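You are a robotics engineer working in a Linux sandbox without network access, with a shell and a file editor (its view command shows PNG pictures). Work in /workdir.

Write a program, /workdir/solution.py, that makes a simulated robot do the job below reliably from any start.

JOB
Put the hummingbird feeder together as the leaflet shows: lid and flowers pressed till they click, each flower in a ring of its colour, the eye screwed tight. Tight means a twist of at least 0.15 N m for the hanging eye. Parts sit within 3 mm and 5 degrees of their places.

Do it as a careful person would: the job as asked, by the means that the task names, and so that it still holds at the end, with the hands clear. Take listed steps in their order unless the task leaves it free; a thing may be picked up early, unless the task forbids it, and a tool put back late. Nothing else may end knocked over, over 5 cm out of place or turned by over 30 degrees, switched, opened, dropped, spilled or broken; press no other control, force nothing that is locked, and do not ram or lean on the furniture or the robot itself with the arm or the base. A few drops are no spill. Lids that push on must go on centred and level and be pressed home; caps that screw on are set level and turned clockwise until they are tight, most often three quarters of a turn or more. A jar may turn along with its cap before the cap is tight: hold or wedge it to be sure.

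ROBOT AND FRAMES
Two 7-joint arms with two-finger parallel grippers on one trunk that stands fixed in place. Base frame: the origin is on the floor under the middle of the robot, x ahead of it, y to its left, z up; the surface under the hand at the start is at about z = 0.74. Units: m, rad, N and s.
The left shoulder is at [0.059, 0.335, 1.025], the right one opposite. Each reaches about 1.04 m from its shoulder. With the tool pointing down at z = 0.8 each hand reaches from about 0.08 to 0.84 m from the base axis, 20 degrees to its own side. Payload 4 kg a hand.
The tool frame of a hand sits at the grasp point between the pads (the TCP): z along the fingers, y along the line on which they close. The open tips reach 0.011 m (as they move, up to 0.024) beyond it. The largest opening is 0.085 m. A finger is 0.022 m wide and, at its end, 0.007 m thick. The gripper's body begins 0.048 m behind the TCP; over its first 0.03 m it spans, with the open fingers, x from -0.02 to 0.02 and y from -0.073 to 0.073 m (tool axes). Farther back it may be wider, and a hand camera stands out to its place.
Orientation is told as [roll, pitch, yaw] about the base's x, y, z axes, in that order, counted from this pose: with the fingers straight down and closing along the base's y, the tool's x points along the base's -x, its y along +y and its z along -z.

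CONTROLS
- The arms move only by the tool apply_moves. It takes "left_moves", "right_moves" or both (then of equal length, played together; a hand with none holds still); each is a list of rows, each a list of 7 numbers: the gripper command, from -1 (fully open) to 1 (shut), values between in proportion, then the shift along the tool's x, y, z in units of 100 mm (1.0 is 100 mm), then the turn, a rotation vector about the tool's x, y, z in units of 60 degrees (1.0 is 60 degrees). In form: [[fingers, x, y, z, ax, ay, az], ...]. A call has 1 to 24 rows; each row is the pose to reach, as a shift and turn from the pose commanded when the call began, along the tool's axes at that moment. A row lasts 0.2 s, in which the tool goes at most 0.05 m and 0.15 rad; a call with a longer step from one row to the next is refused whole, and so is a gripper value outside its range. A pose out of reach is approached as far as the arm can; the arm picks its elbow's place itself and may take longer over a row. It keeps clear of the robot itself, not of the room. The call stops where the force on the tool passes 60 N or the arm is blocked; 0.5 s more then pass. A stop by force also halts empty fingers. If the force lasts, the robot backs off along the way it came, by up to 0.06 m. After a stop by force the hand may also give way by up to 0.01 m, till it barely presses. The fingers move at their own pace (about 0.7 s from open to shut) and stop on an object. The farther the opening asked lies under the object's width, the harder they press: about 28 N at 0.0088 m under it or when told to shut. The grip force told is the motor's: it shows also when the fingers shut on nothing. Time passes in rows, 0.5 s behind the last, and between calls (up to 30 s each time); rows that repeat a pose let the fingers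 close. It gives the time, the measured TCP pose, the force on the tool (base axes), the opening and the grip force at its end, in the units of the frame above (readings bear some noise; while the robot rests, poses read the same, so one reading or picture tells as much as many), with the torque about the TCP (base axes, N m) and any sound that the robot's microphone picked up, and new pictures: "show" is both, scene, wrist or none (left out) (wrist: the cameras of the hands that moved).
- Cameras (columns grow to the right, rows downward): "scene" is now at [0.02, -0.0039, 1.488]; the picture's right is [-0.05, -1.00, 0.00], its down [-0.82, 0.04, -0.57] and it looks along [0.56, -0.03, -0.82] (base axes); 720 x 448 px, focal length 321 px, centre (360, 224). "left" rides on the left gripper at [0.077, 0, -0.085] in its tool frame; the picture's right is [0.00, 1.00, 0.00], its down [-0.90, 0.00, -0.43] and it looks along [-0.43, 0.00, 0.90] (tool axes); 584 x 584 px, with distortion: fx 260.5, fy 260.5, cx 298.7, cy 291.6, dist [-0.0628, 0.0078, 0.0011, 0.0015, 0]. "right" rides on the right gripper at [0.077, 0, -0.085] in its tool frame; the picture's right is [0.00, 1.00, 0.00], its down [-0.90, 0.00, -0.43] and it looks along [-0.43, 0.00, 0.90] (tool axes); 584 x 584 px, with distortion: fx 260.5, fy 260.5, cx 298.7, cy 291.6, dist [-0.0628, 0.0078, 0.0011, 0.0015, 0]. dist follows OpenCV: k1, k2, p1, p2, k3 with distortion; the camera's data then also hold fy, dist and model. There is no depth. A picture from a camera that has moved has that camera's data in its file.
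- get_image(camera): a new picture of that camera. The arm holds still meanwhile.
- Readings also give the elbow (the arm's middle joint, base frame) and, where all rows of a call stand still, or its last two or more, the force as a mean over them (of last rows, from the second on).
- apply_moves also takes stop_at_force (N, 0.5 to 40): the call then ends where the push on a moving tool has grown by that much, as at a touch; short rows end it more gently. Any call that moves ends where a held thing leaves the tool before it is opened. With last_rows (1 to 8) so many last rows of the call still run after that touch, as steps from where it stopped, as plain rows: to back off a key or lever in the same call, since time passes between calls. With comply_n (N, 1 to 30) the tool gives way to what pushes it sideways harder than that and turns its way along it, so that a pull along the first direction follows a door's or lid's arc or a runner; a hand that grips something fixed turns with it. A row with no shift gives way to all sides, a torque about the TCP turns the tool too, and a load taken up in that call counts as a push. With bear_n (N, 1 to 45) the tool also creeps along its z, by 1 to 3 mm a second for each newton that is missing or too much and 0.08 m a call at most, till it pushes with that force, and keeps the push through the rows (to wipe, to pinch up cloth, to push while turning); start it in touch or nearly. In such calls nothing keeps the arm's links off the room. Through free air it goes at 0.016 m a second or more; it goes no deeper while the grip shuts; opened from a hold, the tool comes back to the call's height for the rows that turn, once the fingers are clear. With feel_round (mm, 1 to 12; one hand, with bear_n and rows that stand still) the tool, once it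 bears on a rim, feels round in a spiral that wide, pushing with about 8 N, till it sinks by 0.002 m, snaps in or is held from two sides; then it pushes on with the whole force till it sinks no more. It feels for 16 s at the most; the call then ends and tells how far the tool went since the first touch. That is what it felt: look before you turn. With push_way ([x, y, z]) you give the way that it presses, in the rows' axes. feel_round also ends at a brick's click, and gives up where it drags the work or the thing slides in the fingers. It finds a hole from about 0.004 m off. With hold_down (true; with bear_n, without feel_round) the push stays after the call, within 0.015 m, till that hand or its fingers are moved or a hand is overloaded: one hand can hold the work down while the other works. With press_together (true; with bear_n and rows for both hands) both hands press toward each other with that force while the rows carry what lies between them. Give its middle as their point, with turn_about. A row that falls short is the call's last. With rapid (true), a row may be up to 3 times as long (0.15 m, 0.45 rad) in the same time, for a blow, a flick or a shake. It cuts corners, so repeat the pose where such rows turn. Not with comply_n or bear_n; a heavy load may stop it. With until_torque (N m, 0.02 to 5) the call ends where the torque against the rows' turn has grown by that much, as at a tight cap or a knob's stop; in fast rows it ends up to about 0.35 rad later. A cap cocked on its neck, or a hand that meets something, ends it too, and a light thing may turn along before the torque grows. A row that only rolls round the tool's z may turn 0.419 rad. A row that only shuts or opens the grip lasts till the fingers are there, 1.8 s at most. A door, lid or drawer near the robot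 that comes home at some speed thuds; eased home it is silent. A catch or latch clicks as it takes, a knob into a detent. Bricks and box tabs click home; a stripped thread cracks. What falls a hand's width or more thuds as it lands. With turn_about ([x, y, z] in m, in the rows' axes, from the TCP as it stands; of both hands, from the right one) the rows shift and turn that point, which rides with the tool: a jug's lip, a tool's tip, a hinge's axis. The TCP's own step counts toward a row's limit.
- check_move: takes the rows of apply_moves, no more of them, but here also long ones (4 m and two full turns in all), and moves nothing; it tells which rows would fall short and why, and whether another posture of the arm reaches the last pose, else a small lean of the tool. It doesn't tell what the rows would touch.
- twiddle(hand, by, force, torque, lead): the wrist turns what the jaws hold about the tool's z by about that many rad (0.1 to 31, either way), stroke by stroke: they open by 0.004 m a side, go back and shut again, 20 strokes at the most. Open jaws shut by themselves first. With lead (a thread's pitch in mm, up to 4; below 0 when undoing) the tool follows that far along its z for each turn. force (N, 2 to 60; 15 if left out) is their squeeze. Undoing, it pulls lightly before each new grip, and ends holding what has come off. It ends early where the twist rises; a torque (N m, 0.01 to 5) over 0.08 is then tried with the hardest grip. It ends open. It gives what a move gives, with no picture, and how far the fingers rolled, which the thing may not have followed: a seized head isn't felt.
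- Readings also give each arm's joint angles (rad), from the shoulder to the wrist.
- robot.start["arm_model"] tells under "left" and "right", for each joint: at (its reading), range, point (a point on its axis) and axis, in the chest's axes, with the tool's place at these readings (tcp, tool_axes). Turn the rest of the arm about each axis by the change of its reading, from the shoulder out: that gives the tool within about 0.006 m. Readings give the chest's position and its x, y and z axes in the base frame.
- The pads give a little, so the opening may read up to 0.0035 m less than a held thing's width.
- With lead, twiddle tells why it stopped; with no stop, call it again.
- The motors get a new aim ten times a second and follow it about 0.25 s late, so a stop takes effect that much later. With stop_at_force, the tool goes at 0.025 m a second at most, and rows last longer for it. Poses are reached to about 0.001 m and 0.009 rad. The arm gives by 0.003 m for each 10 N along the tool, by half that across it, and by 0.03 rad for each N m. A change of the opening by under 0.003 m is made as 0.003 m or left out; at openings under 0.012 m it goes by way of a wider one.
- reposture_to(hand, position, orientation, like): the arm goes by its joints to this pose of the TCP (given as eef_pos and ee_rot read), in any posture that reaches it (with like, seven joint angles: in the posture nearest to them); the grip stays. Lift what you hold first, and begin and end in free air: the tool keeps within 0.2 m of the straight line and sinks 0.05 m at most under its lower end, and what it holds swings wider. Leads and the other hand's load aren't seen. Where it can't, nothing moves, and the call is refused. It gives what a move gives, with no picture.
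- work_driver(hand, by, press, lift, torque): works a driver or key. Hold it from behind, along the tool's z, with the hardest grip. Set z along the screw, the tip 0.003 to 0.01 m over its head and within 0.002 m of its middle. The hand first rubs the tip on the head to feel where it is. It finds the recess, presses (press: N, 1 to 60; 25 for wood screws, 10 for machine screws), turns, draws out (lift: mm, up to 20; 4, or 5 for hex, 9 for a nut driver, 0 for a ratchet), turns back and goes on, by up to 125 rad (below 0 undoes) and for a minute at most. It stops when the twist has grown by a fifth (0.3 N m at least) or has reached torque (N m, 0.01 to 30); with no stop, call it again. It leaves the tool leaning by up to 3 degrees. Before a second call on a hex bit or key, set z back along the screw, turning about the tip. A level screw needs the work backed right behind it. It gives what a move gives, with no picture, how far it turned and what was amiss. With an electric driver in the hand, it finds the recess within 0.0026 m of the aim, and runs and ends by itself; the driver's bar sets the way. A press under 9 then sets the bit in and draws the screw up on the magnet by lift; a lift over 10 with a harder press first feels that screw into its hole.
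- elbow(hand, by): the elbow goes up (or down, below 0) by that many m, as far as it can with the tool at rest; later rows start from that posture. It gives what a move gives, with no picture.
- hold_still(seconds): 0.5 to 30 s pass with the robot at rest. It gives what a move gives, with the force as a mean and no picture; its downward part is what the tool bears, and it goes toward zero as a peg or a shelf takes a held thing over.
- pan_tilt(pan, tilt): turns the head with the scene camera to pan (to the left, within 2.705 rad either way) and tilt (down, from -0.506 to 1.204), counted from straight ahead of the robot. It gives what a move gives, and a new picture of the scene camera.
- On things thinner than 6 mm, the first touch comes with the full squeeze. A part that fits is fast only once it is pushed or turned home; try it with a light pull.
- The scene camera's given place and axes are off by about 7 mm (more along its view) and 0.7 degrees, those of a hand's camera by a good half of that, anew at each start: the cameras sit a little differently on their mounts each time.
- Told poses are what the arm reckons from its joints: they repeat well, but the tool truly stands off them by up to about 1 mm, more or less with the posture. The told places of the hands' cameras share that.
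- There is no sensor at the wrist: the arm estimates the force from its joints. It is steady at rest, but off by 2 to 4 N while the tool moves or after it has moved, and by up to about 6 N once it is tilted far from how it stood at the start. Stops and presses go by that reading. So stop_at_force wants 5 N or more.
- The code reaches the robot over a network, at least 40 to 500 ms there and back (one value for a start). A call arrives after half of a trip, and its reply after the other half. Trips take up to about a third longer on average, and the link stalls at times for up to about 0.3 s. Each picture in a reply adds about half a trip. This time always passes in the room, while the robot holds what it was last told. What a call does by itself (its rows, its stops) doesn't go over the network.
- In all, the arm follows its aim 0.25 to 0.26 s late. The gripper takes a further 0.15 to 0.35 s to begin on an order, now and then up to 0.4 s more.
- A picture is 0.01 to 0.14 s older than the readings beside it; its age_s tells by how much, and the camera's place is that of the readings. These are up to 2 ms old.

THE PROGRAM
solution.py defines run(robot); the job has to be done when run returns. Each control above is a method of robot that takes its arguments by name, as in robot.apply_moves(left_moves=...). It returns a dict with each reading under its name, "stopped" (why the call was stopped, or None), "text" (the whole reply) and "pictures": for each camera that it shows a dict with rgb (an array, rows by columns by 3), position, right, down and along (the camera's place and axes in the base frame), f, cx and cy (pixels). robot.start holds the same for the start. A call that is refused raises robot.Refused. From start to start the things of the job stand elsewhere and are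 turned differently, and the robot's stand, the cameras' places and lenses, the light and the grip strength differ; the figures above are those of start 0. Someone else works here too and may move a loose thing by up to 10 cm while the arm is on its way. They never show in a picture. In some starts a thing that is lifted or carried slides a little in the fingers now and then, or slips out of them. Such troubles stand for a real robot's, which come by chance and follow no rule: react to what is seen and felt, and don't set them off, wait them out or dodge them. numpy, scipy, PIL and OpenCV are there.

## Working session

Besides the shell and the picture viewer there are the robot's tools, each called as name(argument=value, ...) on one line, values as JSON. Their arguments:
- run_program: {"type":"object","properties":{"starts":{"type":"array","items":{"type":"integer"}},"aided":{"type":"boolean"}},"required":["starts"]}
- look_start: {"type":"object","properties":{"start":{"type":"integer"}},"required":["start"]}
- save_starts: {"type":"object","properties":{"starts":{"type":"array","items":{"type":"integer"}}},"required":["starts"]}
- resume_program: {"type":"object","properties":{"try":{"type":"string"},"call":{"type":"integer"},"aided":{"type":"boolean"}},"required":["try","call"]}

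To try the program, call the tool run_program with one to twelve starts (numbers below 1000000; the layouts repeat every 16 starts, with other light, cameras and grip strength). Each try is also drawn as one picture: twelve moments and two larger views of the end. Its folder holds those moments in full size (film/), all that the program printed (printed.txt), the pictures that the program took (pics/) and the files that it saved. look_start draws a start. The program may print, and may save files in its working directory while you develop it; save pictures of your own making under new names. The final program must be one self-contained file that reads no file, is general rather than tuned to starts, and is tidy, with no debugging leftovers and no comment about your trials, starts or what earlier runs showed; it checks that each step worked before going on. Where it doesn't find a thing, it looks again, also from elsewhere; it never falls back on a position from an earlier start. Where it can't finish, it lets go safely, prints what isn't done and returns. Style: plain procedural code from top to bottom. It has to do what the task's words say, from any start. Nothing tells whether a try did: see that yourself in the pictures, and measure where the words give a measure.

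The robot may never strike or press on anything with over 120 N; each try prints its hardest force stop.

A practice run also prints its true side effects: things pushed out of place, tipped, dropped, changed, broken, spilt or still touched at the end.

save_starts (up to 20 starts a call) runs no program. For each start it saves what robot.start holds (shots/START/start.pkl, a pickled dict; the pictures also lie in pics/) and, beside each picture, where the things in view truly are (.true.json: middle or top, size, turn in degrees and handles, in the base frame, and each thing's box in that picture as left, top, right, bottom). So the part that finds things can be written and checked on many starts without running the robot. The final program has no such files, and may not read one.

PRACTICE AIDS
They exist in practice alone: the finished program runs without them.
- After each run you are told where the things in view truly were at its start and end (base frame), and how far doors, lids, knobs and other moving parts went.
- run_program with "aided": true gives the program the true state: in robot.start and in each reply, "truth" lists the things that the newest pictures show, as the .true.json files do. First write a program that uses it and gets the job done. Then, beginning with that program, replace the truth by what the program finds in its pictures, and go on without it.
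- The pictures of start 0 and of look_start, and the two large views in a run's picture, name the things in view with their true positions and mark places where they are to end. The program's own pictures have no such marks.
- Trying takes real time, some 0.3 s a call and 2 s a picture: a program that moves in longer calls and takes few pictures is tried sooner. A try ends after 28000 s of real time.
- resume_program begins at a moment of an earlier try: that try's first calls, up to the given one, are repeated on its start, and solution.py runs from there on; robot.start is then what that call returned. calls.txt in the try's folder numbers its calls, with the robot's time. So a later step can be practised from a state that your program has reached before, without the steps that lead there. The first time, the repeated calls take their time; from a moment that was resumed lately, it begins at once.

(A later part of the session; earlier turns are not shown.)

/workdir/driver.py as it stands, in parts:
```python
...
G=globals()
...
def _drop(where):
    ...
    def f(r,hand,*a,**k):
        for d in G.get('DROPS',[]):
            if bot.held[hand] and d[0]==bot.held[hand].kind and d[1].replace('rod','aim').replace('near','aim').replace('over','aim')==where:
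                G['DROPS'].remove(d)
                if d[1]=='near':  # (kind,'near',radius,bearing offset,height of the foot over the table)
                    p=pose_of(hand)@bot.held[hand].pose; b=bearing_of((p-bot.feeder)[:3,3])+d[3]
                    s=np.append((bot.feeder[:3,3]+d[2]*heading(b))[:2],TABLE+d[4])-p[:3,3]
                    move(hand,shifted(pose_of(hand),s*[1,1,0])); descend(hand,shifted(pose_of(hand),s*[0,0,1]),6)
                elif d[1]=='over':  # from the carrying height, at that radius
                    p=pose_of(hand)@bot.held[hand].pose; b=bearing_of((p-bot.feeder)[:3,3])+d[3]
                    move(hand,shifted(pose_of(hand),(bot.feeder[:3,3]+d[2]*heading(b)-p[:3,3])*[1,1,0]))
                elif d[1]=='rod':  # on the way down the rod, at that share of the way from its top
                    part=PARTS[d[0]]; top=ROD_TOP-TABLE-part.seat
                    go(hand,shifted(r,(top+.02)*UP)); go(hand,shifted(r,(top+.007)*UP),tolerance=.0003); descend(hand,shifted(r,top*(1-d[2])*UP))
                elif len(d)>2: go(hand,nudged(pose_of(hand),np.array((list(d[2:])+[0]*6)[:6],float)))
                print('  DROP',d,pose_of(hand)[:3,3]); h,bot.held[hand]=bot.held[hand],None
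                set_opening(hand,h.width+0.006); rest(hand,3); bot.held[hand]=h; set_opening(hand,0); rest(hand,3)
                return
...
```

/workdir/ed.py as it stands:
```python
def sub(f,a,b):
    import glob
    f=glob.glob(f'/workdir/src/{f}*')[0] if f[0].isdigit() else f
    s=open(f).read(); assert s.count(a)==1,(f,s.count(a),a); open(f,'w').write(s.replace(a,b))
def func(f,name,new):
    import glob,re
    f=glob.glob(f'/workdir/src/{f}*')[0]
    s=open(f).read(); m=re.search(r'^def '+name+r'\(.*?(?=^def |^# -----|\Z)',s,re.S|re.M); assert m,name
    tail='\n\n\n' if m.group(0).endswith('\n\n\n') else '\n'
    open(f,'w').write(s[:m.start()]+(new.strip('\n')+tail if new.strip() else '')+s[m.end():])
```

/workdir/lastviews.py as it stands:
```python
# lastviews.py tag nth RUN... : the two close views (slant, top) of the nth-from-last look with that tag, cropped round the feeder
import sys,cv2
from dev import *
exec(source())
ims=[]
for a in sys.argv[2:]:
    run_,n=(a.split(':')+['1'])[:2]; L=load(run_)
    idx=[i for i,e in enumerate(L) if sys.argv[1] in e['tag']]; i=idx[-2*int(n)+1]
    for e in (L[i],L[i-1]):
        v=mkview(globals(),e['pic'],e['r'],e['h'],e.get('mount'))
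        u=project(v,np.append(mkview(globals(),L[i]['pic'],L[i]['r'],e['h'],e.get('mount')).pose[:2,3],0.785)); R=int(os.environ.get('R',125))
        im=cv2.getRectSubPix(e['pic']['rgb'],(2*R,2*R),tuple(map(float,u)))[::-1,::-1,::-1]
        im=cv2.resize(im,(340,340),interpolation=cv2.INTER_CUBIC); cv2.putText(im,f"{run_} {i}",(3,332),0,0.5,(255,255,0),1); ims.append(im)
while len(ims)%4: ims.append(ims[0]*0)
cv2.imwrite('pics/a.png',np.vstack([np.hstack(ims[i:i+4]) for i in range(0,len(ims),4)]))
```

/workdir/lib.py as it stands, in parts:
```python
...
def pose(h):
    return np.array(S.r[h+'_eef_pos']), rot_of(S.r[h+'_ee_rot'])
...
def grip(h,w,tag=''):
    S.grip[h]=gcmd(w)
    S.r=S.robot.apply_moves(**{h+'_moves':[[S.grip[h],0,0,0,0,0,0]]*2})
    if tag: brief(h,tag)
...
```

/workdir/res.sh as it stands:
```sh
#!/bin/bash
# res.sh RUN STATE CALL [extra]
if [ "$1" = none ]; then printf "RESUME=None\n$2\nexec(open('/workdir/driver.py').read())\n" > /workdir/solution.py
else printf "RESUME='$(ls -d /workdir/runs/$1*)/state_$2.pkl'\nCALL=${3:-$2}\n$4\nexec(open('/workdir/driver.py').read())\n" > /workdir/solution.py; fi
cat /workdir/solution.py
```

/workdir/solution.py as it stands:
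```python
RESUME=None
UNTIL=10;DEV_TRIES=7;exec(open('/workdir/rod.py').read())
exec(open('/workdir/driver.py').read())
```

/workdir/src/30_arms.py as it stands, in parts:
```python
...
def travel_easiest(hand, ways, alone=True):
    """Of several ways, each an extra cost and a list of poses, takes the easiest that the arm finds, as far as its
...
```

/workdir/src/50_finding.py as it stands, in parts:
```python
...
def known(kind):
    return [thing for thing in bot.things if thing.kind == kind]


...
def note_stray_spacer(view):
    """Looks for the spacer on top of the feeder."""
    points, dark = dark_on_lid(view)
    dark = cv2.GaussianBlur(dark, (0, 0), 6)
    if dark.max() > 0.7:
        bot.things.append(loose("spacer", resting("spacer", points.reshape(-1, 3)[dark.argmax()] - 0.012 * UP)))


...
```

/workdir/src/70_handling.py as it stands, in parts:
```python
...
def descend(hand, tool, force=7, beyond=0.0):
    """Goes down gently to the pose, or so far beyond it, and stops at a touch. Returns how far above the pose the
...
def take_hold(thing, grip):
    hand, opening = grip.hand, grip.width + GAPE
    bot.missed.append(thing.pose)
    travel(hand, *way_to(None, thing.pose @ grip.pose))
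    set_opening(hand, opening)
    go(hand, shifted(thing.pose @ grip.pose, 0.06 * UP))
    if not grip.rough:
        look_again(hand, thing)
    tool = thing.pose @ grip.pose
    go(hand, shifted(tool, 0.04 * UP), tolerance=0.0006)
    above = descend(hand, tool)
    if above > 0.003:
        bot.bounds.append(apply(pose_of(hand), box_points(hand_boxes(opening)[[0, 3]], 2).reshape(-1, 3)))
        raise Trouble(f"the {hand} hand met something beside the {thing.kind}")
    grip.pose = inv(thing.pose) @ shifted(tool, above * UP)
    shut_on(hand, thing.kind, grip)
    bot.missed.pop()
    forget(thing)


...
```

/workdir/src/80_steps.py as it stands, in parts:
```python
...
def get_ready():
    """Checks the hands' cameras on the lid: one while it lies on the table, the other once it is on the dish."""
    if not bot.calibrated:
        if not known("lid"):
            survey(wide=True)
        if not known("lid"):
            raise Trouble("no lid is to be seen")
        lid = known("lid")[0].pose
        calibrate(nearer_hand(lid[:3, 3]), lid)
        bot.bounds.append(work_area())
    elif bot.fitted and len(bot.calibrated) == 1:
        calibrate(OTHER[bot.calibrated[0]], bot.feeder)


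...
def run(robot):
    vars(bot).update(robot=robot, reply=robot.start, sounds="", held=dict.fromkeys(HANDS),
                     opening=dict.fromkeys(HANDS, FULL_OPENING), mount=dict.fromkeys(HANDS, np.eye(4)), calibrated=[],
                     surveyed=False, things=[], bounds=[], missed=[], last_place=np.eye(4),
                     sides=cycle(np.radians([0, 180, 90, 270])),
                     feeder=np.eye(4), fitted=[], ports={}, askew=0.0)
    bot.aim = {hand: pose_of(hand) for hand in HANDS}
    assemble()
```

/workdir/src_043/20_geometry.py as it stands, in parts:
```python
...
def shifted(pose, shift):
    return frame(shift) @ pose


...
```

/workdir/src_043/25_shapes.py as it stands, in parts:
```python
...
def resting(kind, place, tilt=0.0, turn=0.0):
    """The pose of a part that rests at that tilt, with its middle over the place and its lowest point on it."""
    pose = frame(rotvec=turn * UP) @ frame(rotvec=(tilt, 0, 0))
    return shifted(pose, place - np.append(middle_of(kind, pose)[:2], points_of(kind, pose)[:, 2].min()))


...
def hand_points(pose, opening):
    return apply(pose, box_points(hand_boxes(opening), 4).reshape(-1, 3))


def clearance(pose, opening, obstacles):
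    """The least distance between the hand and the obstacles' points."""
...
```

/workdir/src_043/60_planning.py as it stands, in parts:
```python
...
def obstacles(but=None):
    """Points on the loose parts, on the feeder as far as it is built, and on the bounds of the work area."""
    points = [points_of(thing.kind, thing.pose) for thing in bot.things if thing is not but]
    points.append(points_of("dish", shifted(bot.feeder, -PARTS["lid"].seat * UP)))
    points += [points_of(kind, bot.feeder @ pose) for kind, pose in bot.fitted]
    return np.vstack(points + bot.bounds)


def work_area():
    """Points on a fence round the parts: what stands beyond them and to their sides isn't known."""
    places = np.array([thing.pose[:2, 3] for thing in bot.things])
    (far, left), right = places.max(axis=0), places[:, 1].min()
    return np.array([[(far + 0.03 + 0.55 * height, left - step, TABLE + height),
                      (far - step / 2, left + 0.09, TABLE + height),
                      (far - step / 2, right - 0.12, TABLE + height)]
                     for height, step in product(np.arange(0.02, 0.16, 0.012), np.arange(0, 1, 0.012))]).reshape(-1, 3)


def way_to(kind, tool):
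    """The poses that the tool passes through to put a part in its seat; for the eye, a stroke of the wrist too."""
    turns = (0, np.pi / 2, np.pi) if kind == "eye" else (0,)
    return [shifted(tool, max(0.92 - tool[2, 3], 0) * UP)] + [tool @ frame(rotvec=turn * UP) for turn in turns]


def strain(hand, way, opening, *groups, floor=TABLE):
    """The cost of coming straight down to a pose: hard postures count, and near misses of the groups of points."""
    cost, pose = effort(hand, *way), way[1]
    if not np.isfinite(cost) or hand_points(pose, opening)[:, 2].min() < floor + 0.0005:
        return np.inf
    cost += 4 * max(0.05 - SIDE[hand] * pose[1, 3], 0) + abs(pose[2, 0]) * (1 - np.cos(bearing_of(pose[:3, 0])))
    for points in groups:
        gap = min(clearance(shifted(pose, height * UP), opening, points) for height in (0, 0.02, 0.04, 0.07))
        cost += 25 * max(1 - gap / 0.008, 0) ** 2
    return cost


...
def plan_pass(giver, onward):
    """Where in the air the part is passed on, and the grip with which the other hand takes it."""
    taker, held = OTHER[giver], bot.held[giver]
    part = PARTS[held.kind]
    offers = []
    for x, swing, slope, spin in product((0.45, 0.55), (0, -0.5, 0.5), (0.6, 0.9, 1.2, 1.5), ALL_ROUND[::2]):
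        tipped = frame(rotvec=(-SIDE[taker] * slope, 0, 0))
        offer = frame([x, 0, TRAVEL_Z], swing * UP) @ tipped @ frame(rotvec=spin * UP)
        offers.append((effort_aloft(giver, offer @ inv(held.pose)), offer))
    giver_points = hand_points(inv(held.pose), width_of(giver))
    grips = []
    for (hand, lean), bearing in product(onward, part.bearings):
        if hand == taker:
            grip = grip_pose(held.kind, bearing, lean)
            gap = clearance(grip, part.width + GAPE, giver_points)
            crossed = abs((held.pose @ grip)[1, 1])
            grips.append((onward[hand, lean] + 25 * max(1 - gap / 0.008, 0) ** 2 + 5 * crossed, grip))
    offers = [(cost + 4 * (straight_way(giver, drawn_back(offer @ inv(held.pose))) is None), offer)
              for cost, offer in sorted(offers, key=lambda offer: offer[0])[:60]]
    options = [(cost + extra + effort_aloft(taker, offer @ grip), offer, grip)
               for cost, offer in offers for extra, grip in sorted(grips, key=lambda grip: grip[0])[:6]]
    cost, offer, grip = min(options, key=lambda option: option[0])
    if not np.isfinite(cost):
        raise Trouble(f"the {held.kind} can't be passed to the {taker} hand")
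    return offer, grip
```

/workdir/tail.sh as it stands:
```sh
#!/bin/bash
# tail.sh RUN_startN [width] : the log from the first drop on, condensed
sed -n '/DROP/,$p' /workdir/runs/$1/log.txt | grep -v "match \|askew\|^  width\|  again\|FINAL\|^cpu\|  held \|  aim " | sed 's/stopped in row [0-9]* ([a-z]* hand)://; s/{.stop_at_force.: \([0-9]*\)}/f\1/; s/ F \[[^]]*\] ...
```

```bash
cd /workdir && python3 - <<'E'
from ed import *
func('60','work_area','''
def work_area():
    """How far ahead, to the left and to the right the room round the parts goes. What stands beyond isn't known."""
    places = np.array([thing.pose[:2, 3] for thing in bot.things])
    return places[:, 0].max() + 0.03, places[:, 1].max() + 0.09, places[:, 1].min() - 0.12


def trespass(pose, opening):
    """How far the low parts of the hand reach out of the work area. Its far side leans back, as the leaflets do."""
    far, left, right = bot.area
    x, y, height = (hand_points(pose, opening) - TABLE * UP).T
    return np.max([x - far - 0.55 * height, y - left, right - y], axis=0)[height < 0.16].max(initial=-1)
''')
sub('60','''"""Points on the loose parts, on the feeder as far as it is built, and on the bounds of the work area."""''','''"""Points on the loose parts, on the feeder as far as it is built, and where the fingers have met something."""''')
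sub('60','points + bot.bounds','points + bot.touched')
sub('60','''    for points in groups:
        gap = min(clearance(shifted(pose, height * UP), opening, points) for height in (0, 0.02, 0.04, 0.07))
        cost += 25 * max(1 - gap / 0.008, 0) ** 2
    return cost
''','''    beyond = trespass(pose, opening)
    gaps = [min(clearance(shifted(pose, height * UP), opening, points) for height in (0, 0.02, 0.04, 0.07))
            for points in groups]
    return cost + 500 * max(beyond, 0) + sum(map(crowding, gaps + [-beyond]))
''')
sub('60','''def strain(hand''','''def crowding(gap):
    """The cost of a near miss."""
    return 25 * np.clip(1 - gap / 0.008, 0, 1) ** 2


def strain(hand''')
sub('60','25 * max(1 - gap / 0.008, 0) ** 2 + 5 * crossed','crowding(gap) + 5 * crossed')
sub('70','bot.bounds.append','bot.touched.append')
sub('70','''    go(hand, shifted(thing.pose @ grip.pose, 0.06 * UP))
''','''    gently = dict(step=0.005, stop_at_force=8) if trespass(thing.pose @ grip.pose, opening) > 0 else {}
    go(hand, shifted(thing.pose @ grip.pose, 0.06 * UP), **gently)
''')
sub('70','go(hand, shifted(tool, 0.04 * UP), tolerance=0.0006)\n    above = descend(hand, tool)\n    if above > 0.003:\n        bot.t','go(hand, shifted(tool, 0.04 * UP), tolerance=0.0006, **gently)\n    above = descend(hand, tool)\n    if above > 0.003:\n        bot.t')
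sub('80','bot.bounds.append(work_area())','bot.area = work_area()')
sub('80','''surveyed=False, things=[], bounds=[], missed=[], last_place=np.eye(4),
                     sides=cycle(np.radians([0, 180, 90, 270])),
''','''surveyed=False, things=[], area=None, touched=[], missed=[], last_place=np.eye(4),
                     sides=cycle(np.radians([0, 180, 90, 270])),
''')
E
grep -n bounds src/*.py; python3 lint.py
for s in 9 6; do echo "-- $s"; ./tail.sh 045_start$s 130 | awk '/DROP \(.spacer/{f=1} f' | grep -v "survey\|^==\|on feeder\|lower above\|CARRY\|REFUSED" | tail -22; done; python3 t_stray5.py 045_start9 045_start5 | cut -c1-300
```

```text
unused run
undefined {'floor'}
lines 1944 long [] blank runs 0
-- 9
Trouble: the spacer slipped out of the right hand.
  examine True spacer at [ 0.6   -0.012  0.786] tilt 91 turn -180
  pick right b90 l0 ROUGH 0.018
    #878 1849.7 apply r p [0.6003, -0.0121, 0.8119] w 0.0363 0.4 f7  FORCE 
    #879 1851.1 apply r p [0.6005, -0.0122, 0.8119] w 0.0363 0.1 f7  FORCE 
Trouble: the right hand met something beside the spacer.
  examine True spacer at [ 0.601 -0.012  0.782] tilt 96 turn 180
  pick right b91 l0 ROUGH 0.018
    #934 1982.4 apply r p [0.6009, -0.0119, 0.8119] w 0.0367 0.2 f7  FORCE 
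    #935 1983.6 apply r p [0.6011, -0.0119, 0.8119] w 0.0363 0.3 f7  FORCE 
Trouble: the right hand met something beside the spacer.
  SHIFT -67
  PINCH [ 0.5998 -0.0625  0.852 ] 0.007
Trouble: no spacer is to be seen.
  examine False spacer at [ 0.493 -0.438  0.758] tilt 0 turn 0
  SHIFT 128
  PINCH [ 0.6174 -0.1039  0.852 ] 0.007
Trouble: no spacer is to be seen.
  SHIFT 7
  PINCH [ 0.5895 -0.0679  0.852 ] 0.007
Trouble: no spacer is to be seen.
Not done: spacer, moat, eye.
-- 6
  pick left b64 l0 ROUGH 0.039
    #740 1545.6 apply l p [0.4694, 0.1311, 0.8086] w 0.0572 0.5 f7  FORCE 
    #741 1547.0 apply l p [0.4698, 0.1309, 0.8086] w 0.0572 0.1 f7  FORCE 
Trouble: the left hand met something beside the spacer.
  examine True spacer at [0.469 0.13  0.78 ] tilt 110 turn -150
  pick left b-51 l0 ROUGH 0.018
    #784 1645.5 apply l p [0.4695, 0.1307, 0.8123] w 0.0356 0.0 f7  FORCE 
    #785 1646.8 apply l p [0.4699, 0.1309, 0.8122] w 0.0356 0.1 f7  FORCE 
Trouble: the left hand met something beside the spacer.
  examine True spacer at [0.471 0.128 0.784] tilt 32 turn -136
  SHIFT 98
  PINCH [0.4625 0.1887 0.852 ] 0.007
Trouble: the spacer lay too near the feeder.
  examine True spacer at [0.464 0.175 0.786] tilt 92 turn -133
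  pick left b-43 l0 ROUGH 0.018
    #890 1869.3 apply l p [0.4641, 0.1741, 0.812] w 0.0361 0.0 f7  FORCE 
    #891 1870.5 apply l p [0.4647, 0.1748, 0.812] w 0.0361 0.1 f7  FORCE 
Trouble: the left hand met something beside the spacer.
  SHIFT 65
  PINCH [0.4558 0.2342 0.852 ] 0.007
Trouble: no spacer is to be seen.
Not done: spacer, moat, eye.
045_start9 0.00 0.00 0.91(0.74 t96 z0.783) 0.81(0.80 t102 z0.775) 0.44 0.57 0.64(0.83 t99 z0.781)
045_start5 0.00 0.43 0.35 0.25 0.34 0.32 0.22
```

View /workdir/pics/a.png

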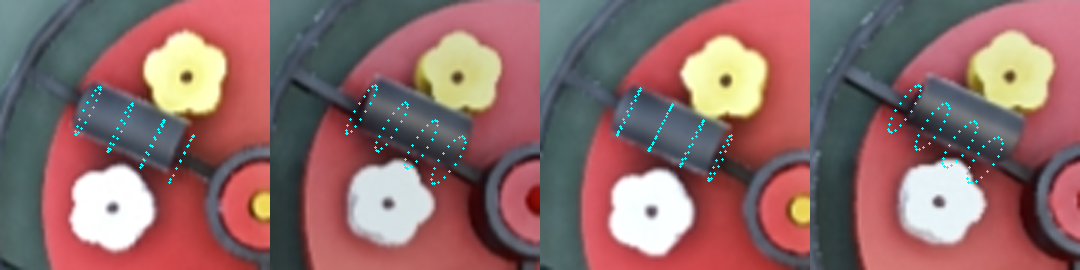

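```bash
cd /workdir && python3 - <<'E'
from ed import *
sub('70','''    if above > 0.003:
        bot.touched''','''    if above > (0.011 if grip.rough else 0.003):
        bot.touched''')
sub('50','if dark.max() > 0.7:','if dark.max() > 0.42:')
sub('driver.py',"d[1].replace('rod','aim')","d[1].replace('edge','rise').replace('rod','aim')")
sub('driver.py',"                elif len(d)>2:","""                elif d[1]=='edge':  # set down at that place, as if someone had moved it there
                    held=bot.held[hand]; area,bot.area=bot.area,(d[2]+.02,d[3]+.035,-1)
                    ways=[way_to(None,resting(held.kind,np.array([d[2],d[3],TABLE]),held.tilt,t)@inv(held.pose)) for t in ALL_ROUND]
                    way=travel_easiest(hand,[(strain(hand,w,.04),w) for w in ways]); bot.area=area
                    descend(hand,shifted(way[1],d[4]*UP),6)
                elif len(d)>2:""")
E
cat > edge.py <<'E'
def SETUP(rng):
    u=lambda a,b:float(rng.uniform(a,b))
    G['DROPS']=[('yellow flower','edge',u(.5,.75),u(.40,.43),0.),('white flower','edge',u(.5,.75),u(.40,.42),u(0,.012)),('spacer','over',u(.025,.06),u(-1.5,1.5))]
    print('planned',G['DROPS'])
E
./res.sh none "UNTIL=9;DEV_TRIES=5;exec(open('/workdir/edge.py').read())"
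```

```text
RESUME=None
UNTIL=9;DEV_TRIES=5;exec(open('/workdir/edge.py').read())
exec(open('/workdir/driver.py').read())
```

run_program(starts=[1,2,9,10])

```text
start 1: the program ran to its end; ended at 1598 s after 813 calls; force stops 0; side effects: none; picture: runs/046_start1/film.png
truly, at the start (base frame, m): feeder dish middle [0.469, -0.045, 0.8], turned 148.0 degrees; perch ring middle [0.463, -0.291, 0.746], turned -156.0 degrees; spacer tube middle [0.705, -0.129, 0.757], turned -175.0 degrees; ant moat middle [0.683, -0.255, 0.752], turned 85.0 degrees; red feeder lid middle [0.466, 0.231, 0.752], turned 65.0 degrees; yellow feeder flower middle [0.636, -0.021, 0.752], turned -9.0 degrees; white feeder flower middle [0.677, 0.348, 0.752], turned -173.0 degrees; yellow feeder flower middle [0.653, -0.183, 0.752], turned -21.0 degrees; white feeder flower middle [0.616, 0.266, 0.752], turned -153.0 degrees; yellow feeder flower middle [0.563, 0.096, 0.752], turned -35.0 degrees; white feeder flower middle [0.684, 0.024, 0.752], turned 155.0 degrees; hanging eye middle [0.68, -0.079, 0.749], turned 69.0 degrees; flower rack middle [0.71, 0.17, 0.748], turned -90.0 degrees
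truly, at the end (base frame, m): feeder dish middle [0.474, -0.045, 0.8], turned 147.0 degrees; perch ring middle [0.475, -0.045, 0.782], turned 179.0 degrees; spacer tube middle [0.451, -0.066, 0.789], turned -96.0 degrees; ant moat middle [0.683, -0.255, 0.752], turned 85.0 degrees; red feeder lid middle [0.474, -0.045, 0.778], turned 179.0 degrees; yellow feeder flower middle [0.424, -0.044, 0.777], turned 83.0 degrees; white feeder flower middle [0.449, -0.088, 0.777], turned -146.0 degrees; yellow feeder flower middle [0.499, -0.089, 0.777], turned 113.0 degrees; white feeder flower middle [0.524, -0.046, 0.777], turned -154.0 degrees; yellow feeder flower middle [0.5, -0.002, 0.777], turned -171.0 degrees; white feeder flower middle [0.45, -0.001, 0.777], turned 112.0 degrees; hanging eye middle [0.68, -0.079, 0.749], turned 69.0 degrees; lamp crown middle [0.5, -0.525, 0.776], turned -90.0 degrees
8 troubles; Not done: spacer, moat, eye.

start 2: the program ran to its end; ended at 1184 s after 586 calls; force stops 0; side effects: none; picture: runs/046_start2/film.png
truly, at the start (base frame, m): feeder dish middle [0.488, -0.02, 0.8], turned -107.0 degrees; perch ring middle [0.367, -0.265, 0.746], turned 99.0 degrees; spacer tube middle [0.642, -0.112, 0.757], turned -8.0 degrees; ant moat middle [0.641, -0.214, 0.752], turned -129.0 degrees; red feeder lid middle [0.546, 0.243, 0.752], turned -26.0 degrees; yellow feeder flower middle [0.684, 0.299, 0.752], turned 151.0 degrees; white feeder flower middle [0.588, 0.103, 0.752], turned -91.0 degrees; yellow feeder flower middle [0.733, 0.063, 0.752], turned -79.0 degrees; white feeder flower middle [0.702, 0.383, 0.752], turned 63.0 degrees; yellow feeder flower middle [0.61, 0.0, 0.752], turned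 71.0 degrees; white feeder flower middle [0.67, 0.056, 0.752], turned 147.0 degrees; hanging eye middle [0.76, -0.274, 0.749], turned 128.0 degrees; flower rack middle [0.71, 0.17, 0.748], turned -90.0 degrees
truly, at the end (base frame, m): feeder dish middle [0.494, -0.02, 0.8], turned -108.0 degrees; perch ring middle [0.494, -0.02, 0.782], turned 74.0 degrees; spacer tube middle [0.494, -0.02, 0.808], turned -68.0 degrees; ant moat middle [0.641, -0.214, 0.752], turned -129.0 degrees; red feeder lid middle [0.494, -0.02, 0.778], turned 74.0 degrees; yellow feeder flower middle [0.529, -0.055, 0.777], turned 104.0 degrees; white feeder flower middle [0.459, 0.016, 0.777], turned -136.0 degrees; yellow feeder flower middle [0.507, 0.029, 0.777], turned 156.0 degrees; white feeder flower middle [0.542, -0.007, 0.777], turned -102.0 degrees; yellow feeder flower middle [0.445, -0.032, 0.777], turned 85.0 degrees; white feeder flower middle [0.48, -0.068, 0.777], turned -124.0 degrees; hanging eye middle [0.76, -0.274, 0.749], turned 128.0 degrees; flower rack middle [0.71, 0.17, 0.748], turned -90.0 degrees
1 troubles;

start 9: the program ran to its end; ended at 1436 s after 693 calls; force stops 0; side effects: none; picture: runs/046_start9/film.png
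truly, at the start (base frame, m): feeder dish middle [0.591, -0.061, 0.8], turned 12.0 degrees; perch ring middle [0.505, -0.298, 0.746], turned -61.0 degrees; spacer tube middle [0.671, -0.202, 0.757], turned -151.0 degrees; ant moat middle [0.766, -0.002, 0.752], turned 168.0 degrees; red feeder lid middle [0.417, 0.259, 0.752], turned -92.0 degrees; yellow feeder flower middle [0.465, -0.063, 0.752], turned -86.0 degrees; white feeder flower middle [0.591, 0.147, 0.752], turned 13.0 degrees; yellow feeder flower middle [0.782, -0.156, 0.752], turned 6.0 degrees; white feeder flower middle [0.631, 0.327, 0.752], turned 46.0 degrees; yellow feeder flower middle [0.526, 0.118, 0.752], turned -162.0 degrees; white feeder flower middle [0.759, 0.302, 0.752], turned -84.0 degrees; hanging eye middle [0.762, -0.322, 0.749], turned 106.0 degrees; flower rack middle [0.71, 0.17, 0.748], turned -90.0 degrees; thumb nut middle [0.6, -0.5, 0.747], turned -90.0 degrees; lamp crown middle [0.5, -0.525, 0.776], turned -90.0 degrees
truly, at the end (base frame, m): feeder dish middle [0.599, -0.061, 0.8], turned 13.0 degrees; perch ring middle [0.6, -0.06, 0.782], turned 75.0 degrees; spacer tube middle [0.599, -0.06, 0.808], turned 114.0 degrees; ant moat middle [0.766, -0.002, 0.752], turned 168.0 degrees; red feeder lid middle [0.599, -0.061, 0.778], turned -165.0 degrees; yellow feeder flower middle [0.55, -0.074, 0.777], turned -56.0 degrees; white feeder flower middle [0.563, -0.026, 0.777], turned -43.0 degrees; yellow feeder flower middle [0.634, -0.096, 0.777], turned 130.0 degrees; white feeder flower middle [0.586, -0.109, 0.777], turned 61.0 degrees; yellow feeder flower middle [0.611, -0.013, 0.777], turned 79.0 degrees; white feeder flower middle [0.647, -0.048, 0.777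], turned -173.0 degrees; hanging eye middle [0.762, -0.322, 0.749], turned 106.0 degrees; flower rack middle [0.71, 0.17, 0.748], turned -90.0 degrees; leaflet middle [0.921, -0.01, 0.873], turned -90.0 degrees
2 troubles;

start 10: the program ran to its end; ended at 2096 s after 969 calls; force stops 0; side effects: none; picture: runs/046_start10/film.png
truly, at the start (base frame, m): feeder dish middle [0.488, -0.07, 0.8], turned 111.0 degrees; perch ring middle [0.558, -0.321, 0.746], turned -93.0 degrees; spacer tube middle [0.724, -0.014, 0.757], turned 152.0 degrees; ant moat middle [0.752, -0.22, 0.752], turned 50.0 degrees; red feeder lid middle [0.495, 0.254, 0.752], turned -42.0 degrees; yellow feeder flower middle [0.599, 0.074, 0.752], turned -148.0 degrees; white feeder flower middle [0.7, 0.334, 0.752], turned -91.0 degrees; yellow feeder flower middle [0.7, -0.078, 0.752], turned 164.0 degrees; white feeder flower middle [0.676, 0.0, 0.752], turned -2.0 degrees; yellow feeder flower middle [0.71, 0.063, 0.752], turned 104.0 degrees; white feeder flower middle [0.723, -0.145, 0.752], turned -108.0 degrees; hanging eye middle [0.726, -0.319, 0.749], turned 139.0 degrees; flower rack middle [0.71, 0.17, 0.748], turned -90.0 degrees; lamp crown middle [0.5, -0.525, 0.776], turned -90.0 degrees; thumb nut middle [0.6, -0.5, 0.747], turned -90.0 degrees; thumb nut middle [0.6, -0.57, 0.747], turned -90.0 degrees
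truly, at the end (base frame, m): feeder dish middle [0.549, -0.094, 0.8], turned 112.0 degrees; perch ring middle [0.549, -0.093, 0.782], turned 135.0 degrees; spacer tube middle [0.549, -0.094, 0.808], turned -68.0 degrees; ant moat middle [0.752, -0.22, 0.752], turned 50.0 degrees; red feeder lid middle [0.549, -0.094, 0.778], turned -105.0 degrees; yellow feeder flower middle [0.536, -0.142, 0.777], turned 178.0 degrees; white feeder flower middle [0.562, -0.045, 0.777], turned 133.0 degrees; yellow feeder flower middle [0.513, -0.058, 0.777], turned 135.0 degrees; white feeder flower middle [0.501, -0.107, 0.777], turned -42.0 degrees; yellow feeder flower middle [0.597, -0.081, 0.777], turned 148.0 degrees; white feeder flower middle [0.584, -0.129, 0.777], turned 27.0 degrees; hanging eye middle [0.726, -0.319, 0.749], turned 139.0 degrees; flower rack middle [0.71, 0.17, 0.748], turned -90.0 degrees; leaflet middle [0.938, -0.098, 0.873], turned -90.0 degrees; thumb nut middle [0.6, -0.5, 0.747], turned -90.0 degrees
7 troubles;
```

```bash
cd /workdir; for s in 1 2 9 10; do echo "-- $s"; grep -A4 "DROP \|Trouble" runs/046_start$s/log.txt | grep "DROP \|Trouble\|ROUGH" | cut -c1-150; grep -B1 -A1 "examine True.* at \[0.[0-9]* *0.4" runs/046_start$s/log.txt | grep -v match | cut -c1-100; done; ./tail.sh 046_start1 130 | awk '/DROP \(.spacer/{f=1} f' | grep -v "survey\|^==\|on feeder\|lower above\|CARRY\|REFUSED" | head -20; python3 lastviews.py "examine" 046_start1
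```

```text
-- 1
Trouble: the lid slipped out of the left hand.
Trouble: the right arm finds no way there.
Trouble: the right arm finds no way there.
  DROP ('spacer', 'over', 0.042243206410019385, 0.5011858304596828) [ 0.4249 -0.0379  0.9201]
Trouble: the spacer slipped out of the right hand.
Trouble: the right hand met something beside the spacer.
Trouble: the right hand met something beside the spacer.
Trouble: the right hand met something beside the spacer.
Trouble: the right hand met something beside the spacer.
-- 2
  DROP ('yellow flower', 'edge', 0.5288224468038636, 0.4169153771758304, 0.0) [0.5256 0.4135 0.781 ]
  DROP ('white flower', 'edge', 0.5830895999703158, 0.4167946445026834, 0.0007842154803481223) [0.5793 0.4129 0.7817]
  DROP ('spacer', 'over', 0.0599938689823461, 0.8629254539553686) [ 0.4339 -0.05    0.9204]
Trouble: the spacer slipped out of the right hand.
-- 9
Trouble: the right arm finds no way there.
  DROP ('white flower', 'edge', 0.542786770736835, 0.40547050064321566, 0.0033725376363665524) [0.5377 0.3959 0.7837]
  DROP ('spacer', 'over', 0.029219301247396346, -1.3075807260517394) [ 0.5875 -0.0297  0.9195]
Trouble: the spacer slipped out of the right hand.
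-- 10
  DROP ('yellow flower', 'edge', 0.5769204771275299, 0.42065415558665653, 0.0) [0.5732 0.416  0.7812]
Trouble: the yellow flower slipped out of the left hand.
Trouble: the left hand didn't get the yellow flower.
  DROP ('white flower', 'edge', 0.6771419452330241, 0.4082816931384238, 0.011640223667270674) [0.6722 0.3984 0.7908]
Trouble: the white flower slipped out of the left hand.
  DROP ('spacer', 'over', 0.028520030841329414, 0.14565210022289632) [ 0.4573 -0.0552  0.9192]
Trouble: the spacer slipped out of the right hand.
Trouble: the spacer slipped out of the left hand.
Trouble: the spacer lay too near the feeder.
Trouble: the spacer lay too near the feeder.
  examine True white flower at [0.677 0.407 0.752] tilt 0 turn 0
  pick left b89 l38  0.025
  DROP ('spacer', 'over', 0.042243206410019385, 0.5011858304596828) [ 0.4249 -0.0379  0.9201]
    #619 1209.8 apply r p [0.4248, -0.0379, 0.9201] w 0.0227 0.0   {'heard': 'thud'}
Trouble: the spacer slipped out of the right hand.
  examine True spacer at [ 0.451 -0.063  0.788] tilt 84 turn 77
  pick right b-13 l0 ROUGH 0.018
    #667 1301.2 apply r p [0.4513, -0.063, 0.8212] w 0.0355 0.1 f7  FORCE 
    #668 1302.3 apply r p [0.4514, -0.0633, 0.821] w 0.0355 0.0 f7  FORCE 
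Trouble: the right hand met something beside the spacer.
  examine True spacer at [ 0.451 -0.063  0.787] tilt 85 turn 79
  pick right b-11 l0 ROUGH 0.018
    #713 1390.8 apply r p [0.4516, -0.0627, 0.821] w 0.036 0.2 f7  FORCE 
    #714 1391.9 apply r p [0.4518, -0.0627, 0.8209] w 0.036 0.1 f7  FORCE 
Trouble: the right hand met something beside the spacer.
  examine True spacer at [ 0.452 -0.064  0.79 ] tilt 77 turn 82
  pick right b-11 l0 ROUGH 0.018
    #757 1478.0 apply r p [0.4523, -0.065, 0.8207] w 0.0365 0.1 f7  FORCE 
    #758 1479.1 apply r p [0.4527, -0.0646, 0.8208] w 0.0365 0.0 f7  FORCE 
Trouble: the right hand met something beside the spacer.
  examine False spacer at [ 0.583 -0.48   0.758] tilt 0 turn 0
  examine True spacer at [ 0.452 -0.064  0.79 ] tilt 82 turn 77
```

```bash
cd /workdir && ls && cat res.sh && cat summ.sh && wc -l src/*.py && python3 lint.py
```

```text
cam.py
cases.py
crop.py
dev.py
driver.py
drops.py
ed.py
edge.py
h_strip.py
lastviews.py
lib.py
lint.py
pic.py
pics
res.sh
rod.py
runs
sheet.py
shots
sol_034.py
solution.py
src
src_031
src_033
src_037
src_041
src_043
start0
stress.py
summ.sh
t_aim.py
t_aim2.py
t_col.py
t_col2.py
t_crop.py
t_crop2.py
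t_cues.py
t_dish.py
t_dish2.py
t_ev.py
t_eye.py
t_false.py
t_false2.py
t_false3.py
t_gaps.py
t_heldperch.py
t_hold.py
t_hue.py
t_hue2.py
t_hue3.py
t_lean.py
t_lid.py
t_list.py
t_maps.py
t_marks.py
t_match.py
t_moat.py
t_nut.py
t_onfeeder.py
t_perchz.py
t_plan.py
t_ports.py
t_reach.py
t_ref.py
t_shape.py
t_sp.py
t_sp2.py
t_sp3.py
t_spacer2.py
t_spacer_data.py
t_spokes.py
t_spokes2.py
t_spokes_data.py
t_spot.py
t_stray.py
t_stray2.py
t_stray3.py
t_stray4.py
t_stray5.py
t_table.py
t_well.py
tail.sh
#!/bin/bash
# res.sh RUN STATE CALL [extra]
if [ "$1" = none ]; then printf "RESUME=None\n$2\nexec(open('/workdir/driver.py').read())\n" > /workdir/solution.py
else printf "RESUME='$(ls -d /workdir/runs/$1*)/state_$2.pkl'\nCALL=${3:-$2}\n$4\nexec(open('/workdir/driver.py').read())\n" > /workdir/solution.py; fi
cat /workdir/solution.py
#!/bin/bash
for r in /workdir/runs/$1_*; do echo "--- $(basename $r) $(tail -1 $r/log.txt)"; grep "Trouble\|DROP\|Not done\|strokes\|Traceback\|Error\|press \|feel_round" $r/log.txt | sed 's/F \[.*{.bear_n/ /' | cut -c1-${2:-260}; grep FINAL $r/log.txt | sed "s/[', ]\+/ /g"; done
   98 src/10_head.py
   60 src/20_geometry.py
   96 src/25_shapes.py
  234 src/30_arms.py
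  193 src/40_pictures.py
  275 src/45_measuring.py
  308 src/50_finding.py
  183 src/60_planning.py
  294 src/70_handling.py
  203 src/80_steps.py
 1944 total
unused run
undefined {'floor'}
lines 1944 long [] blank runs 0
```

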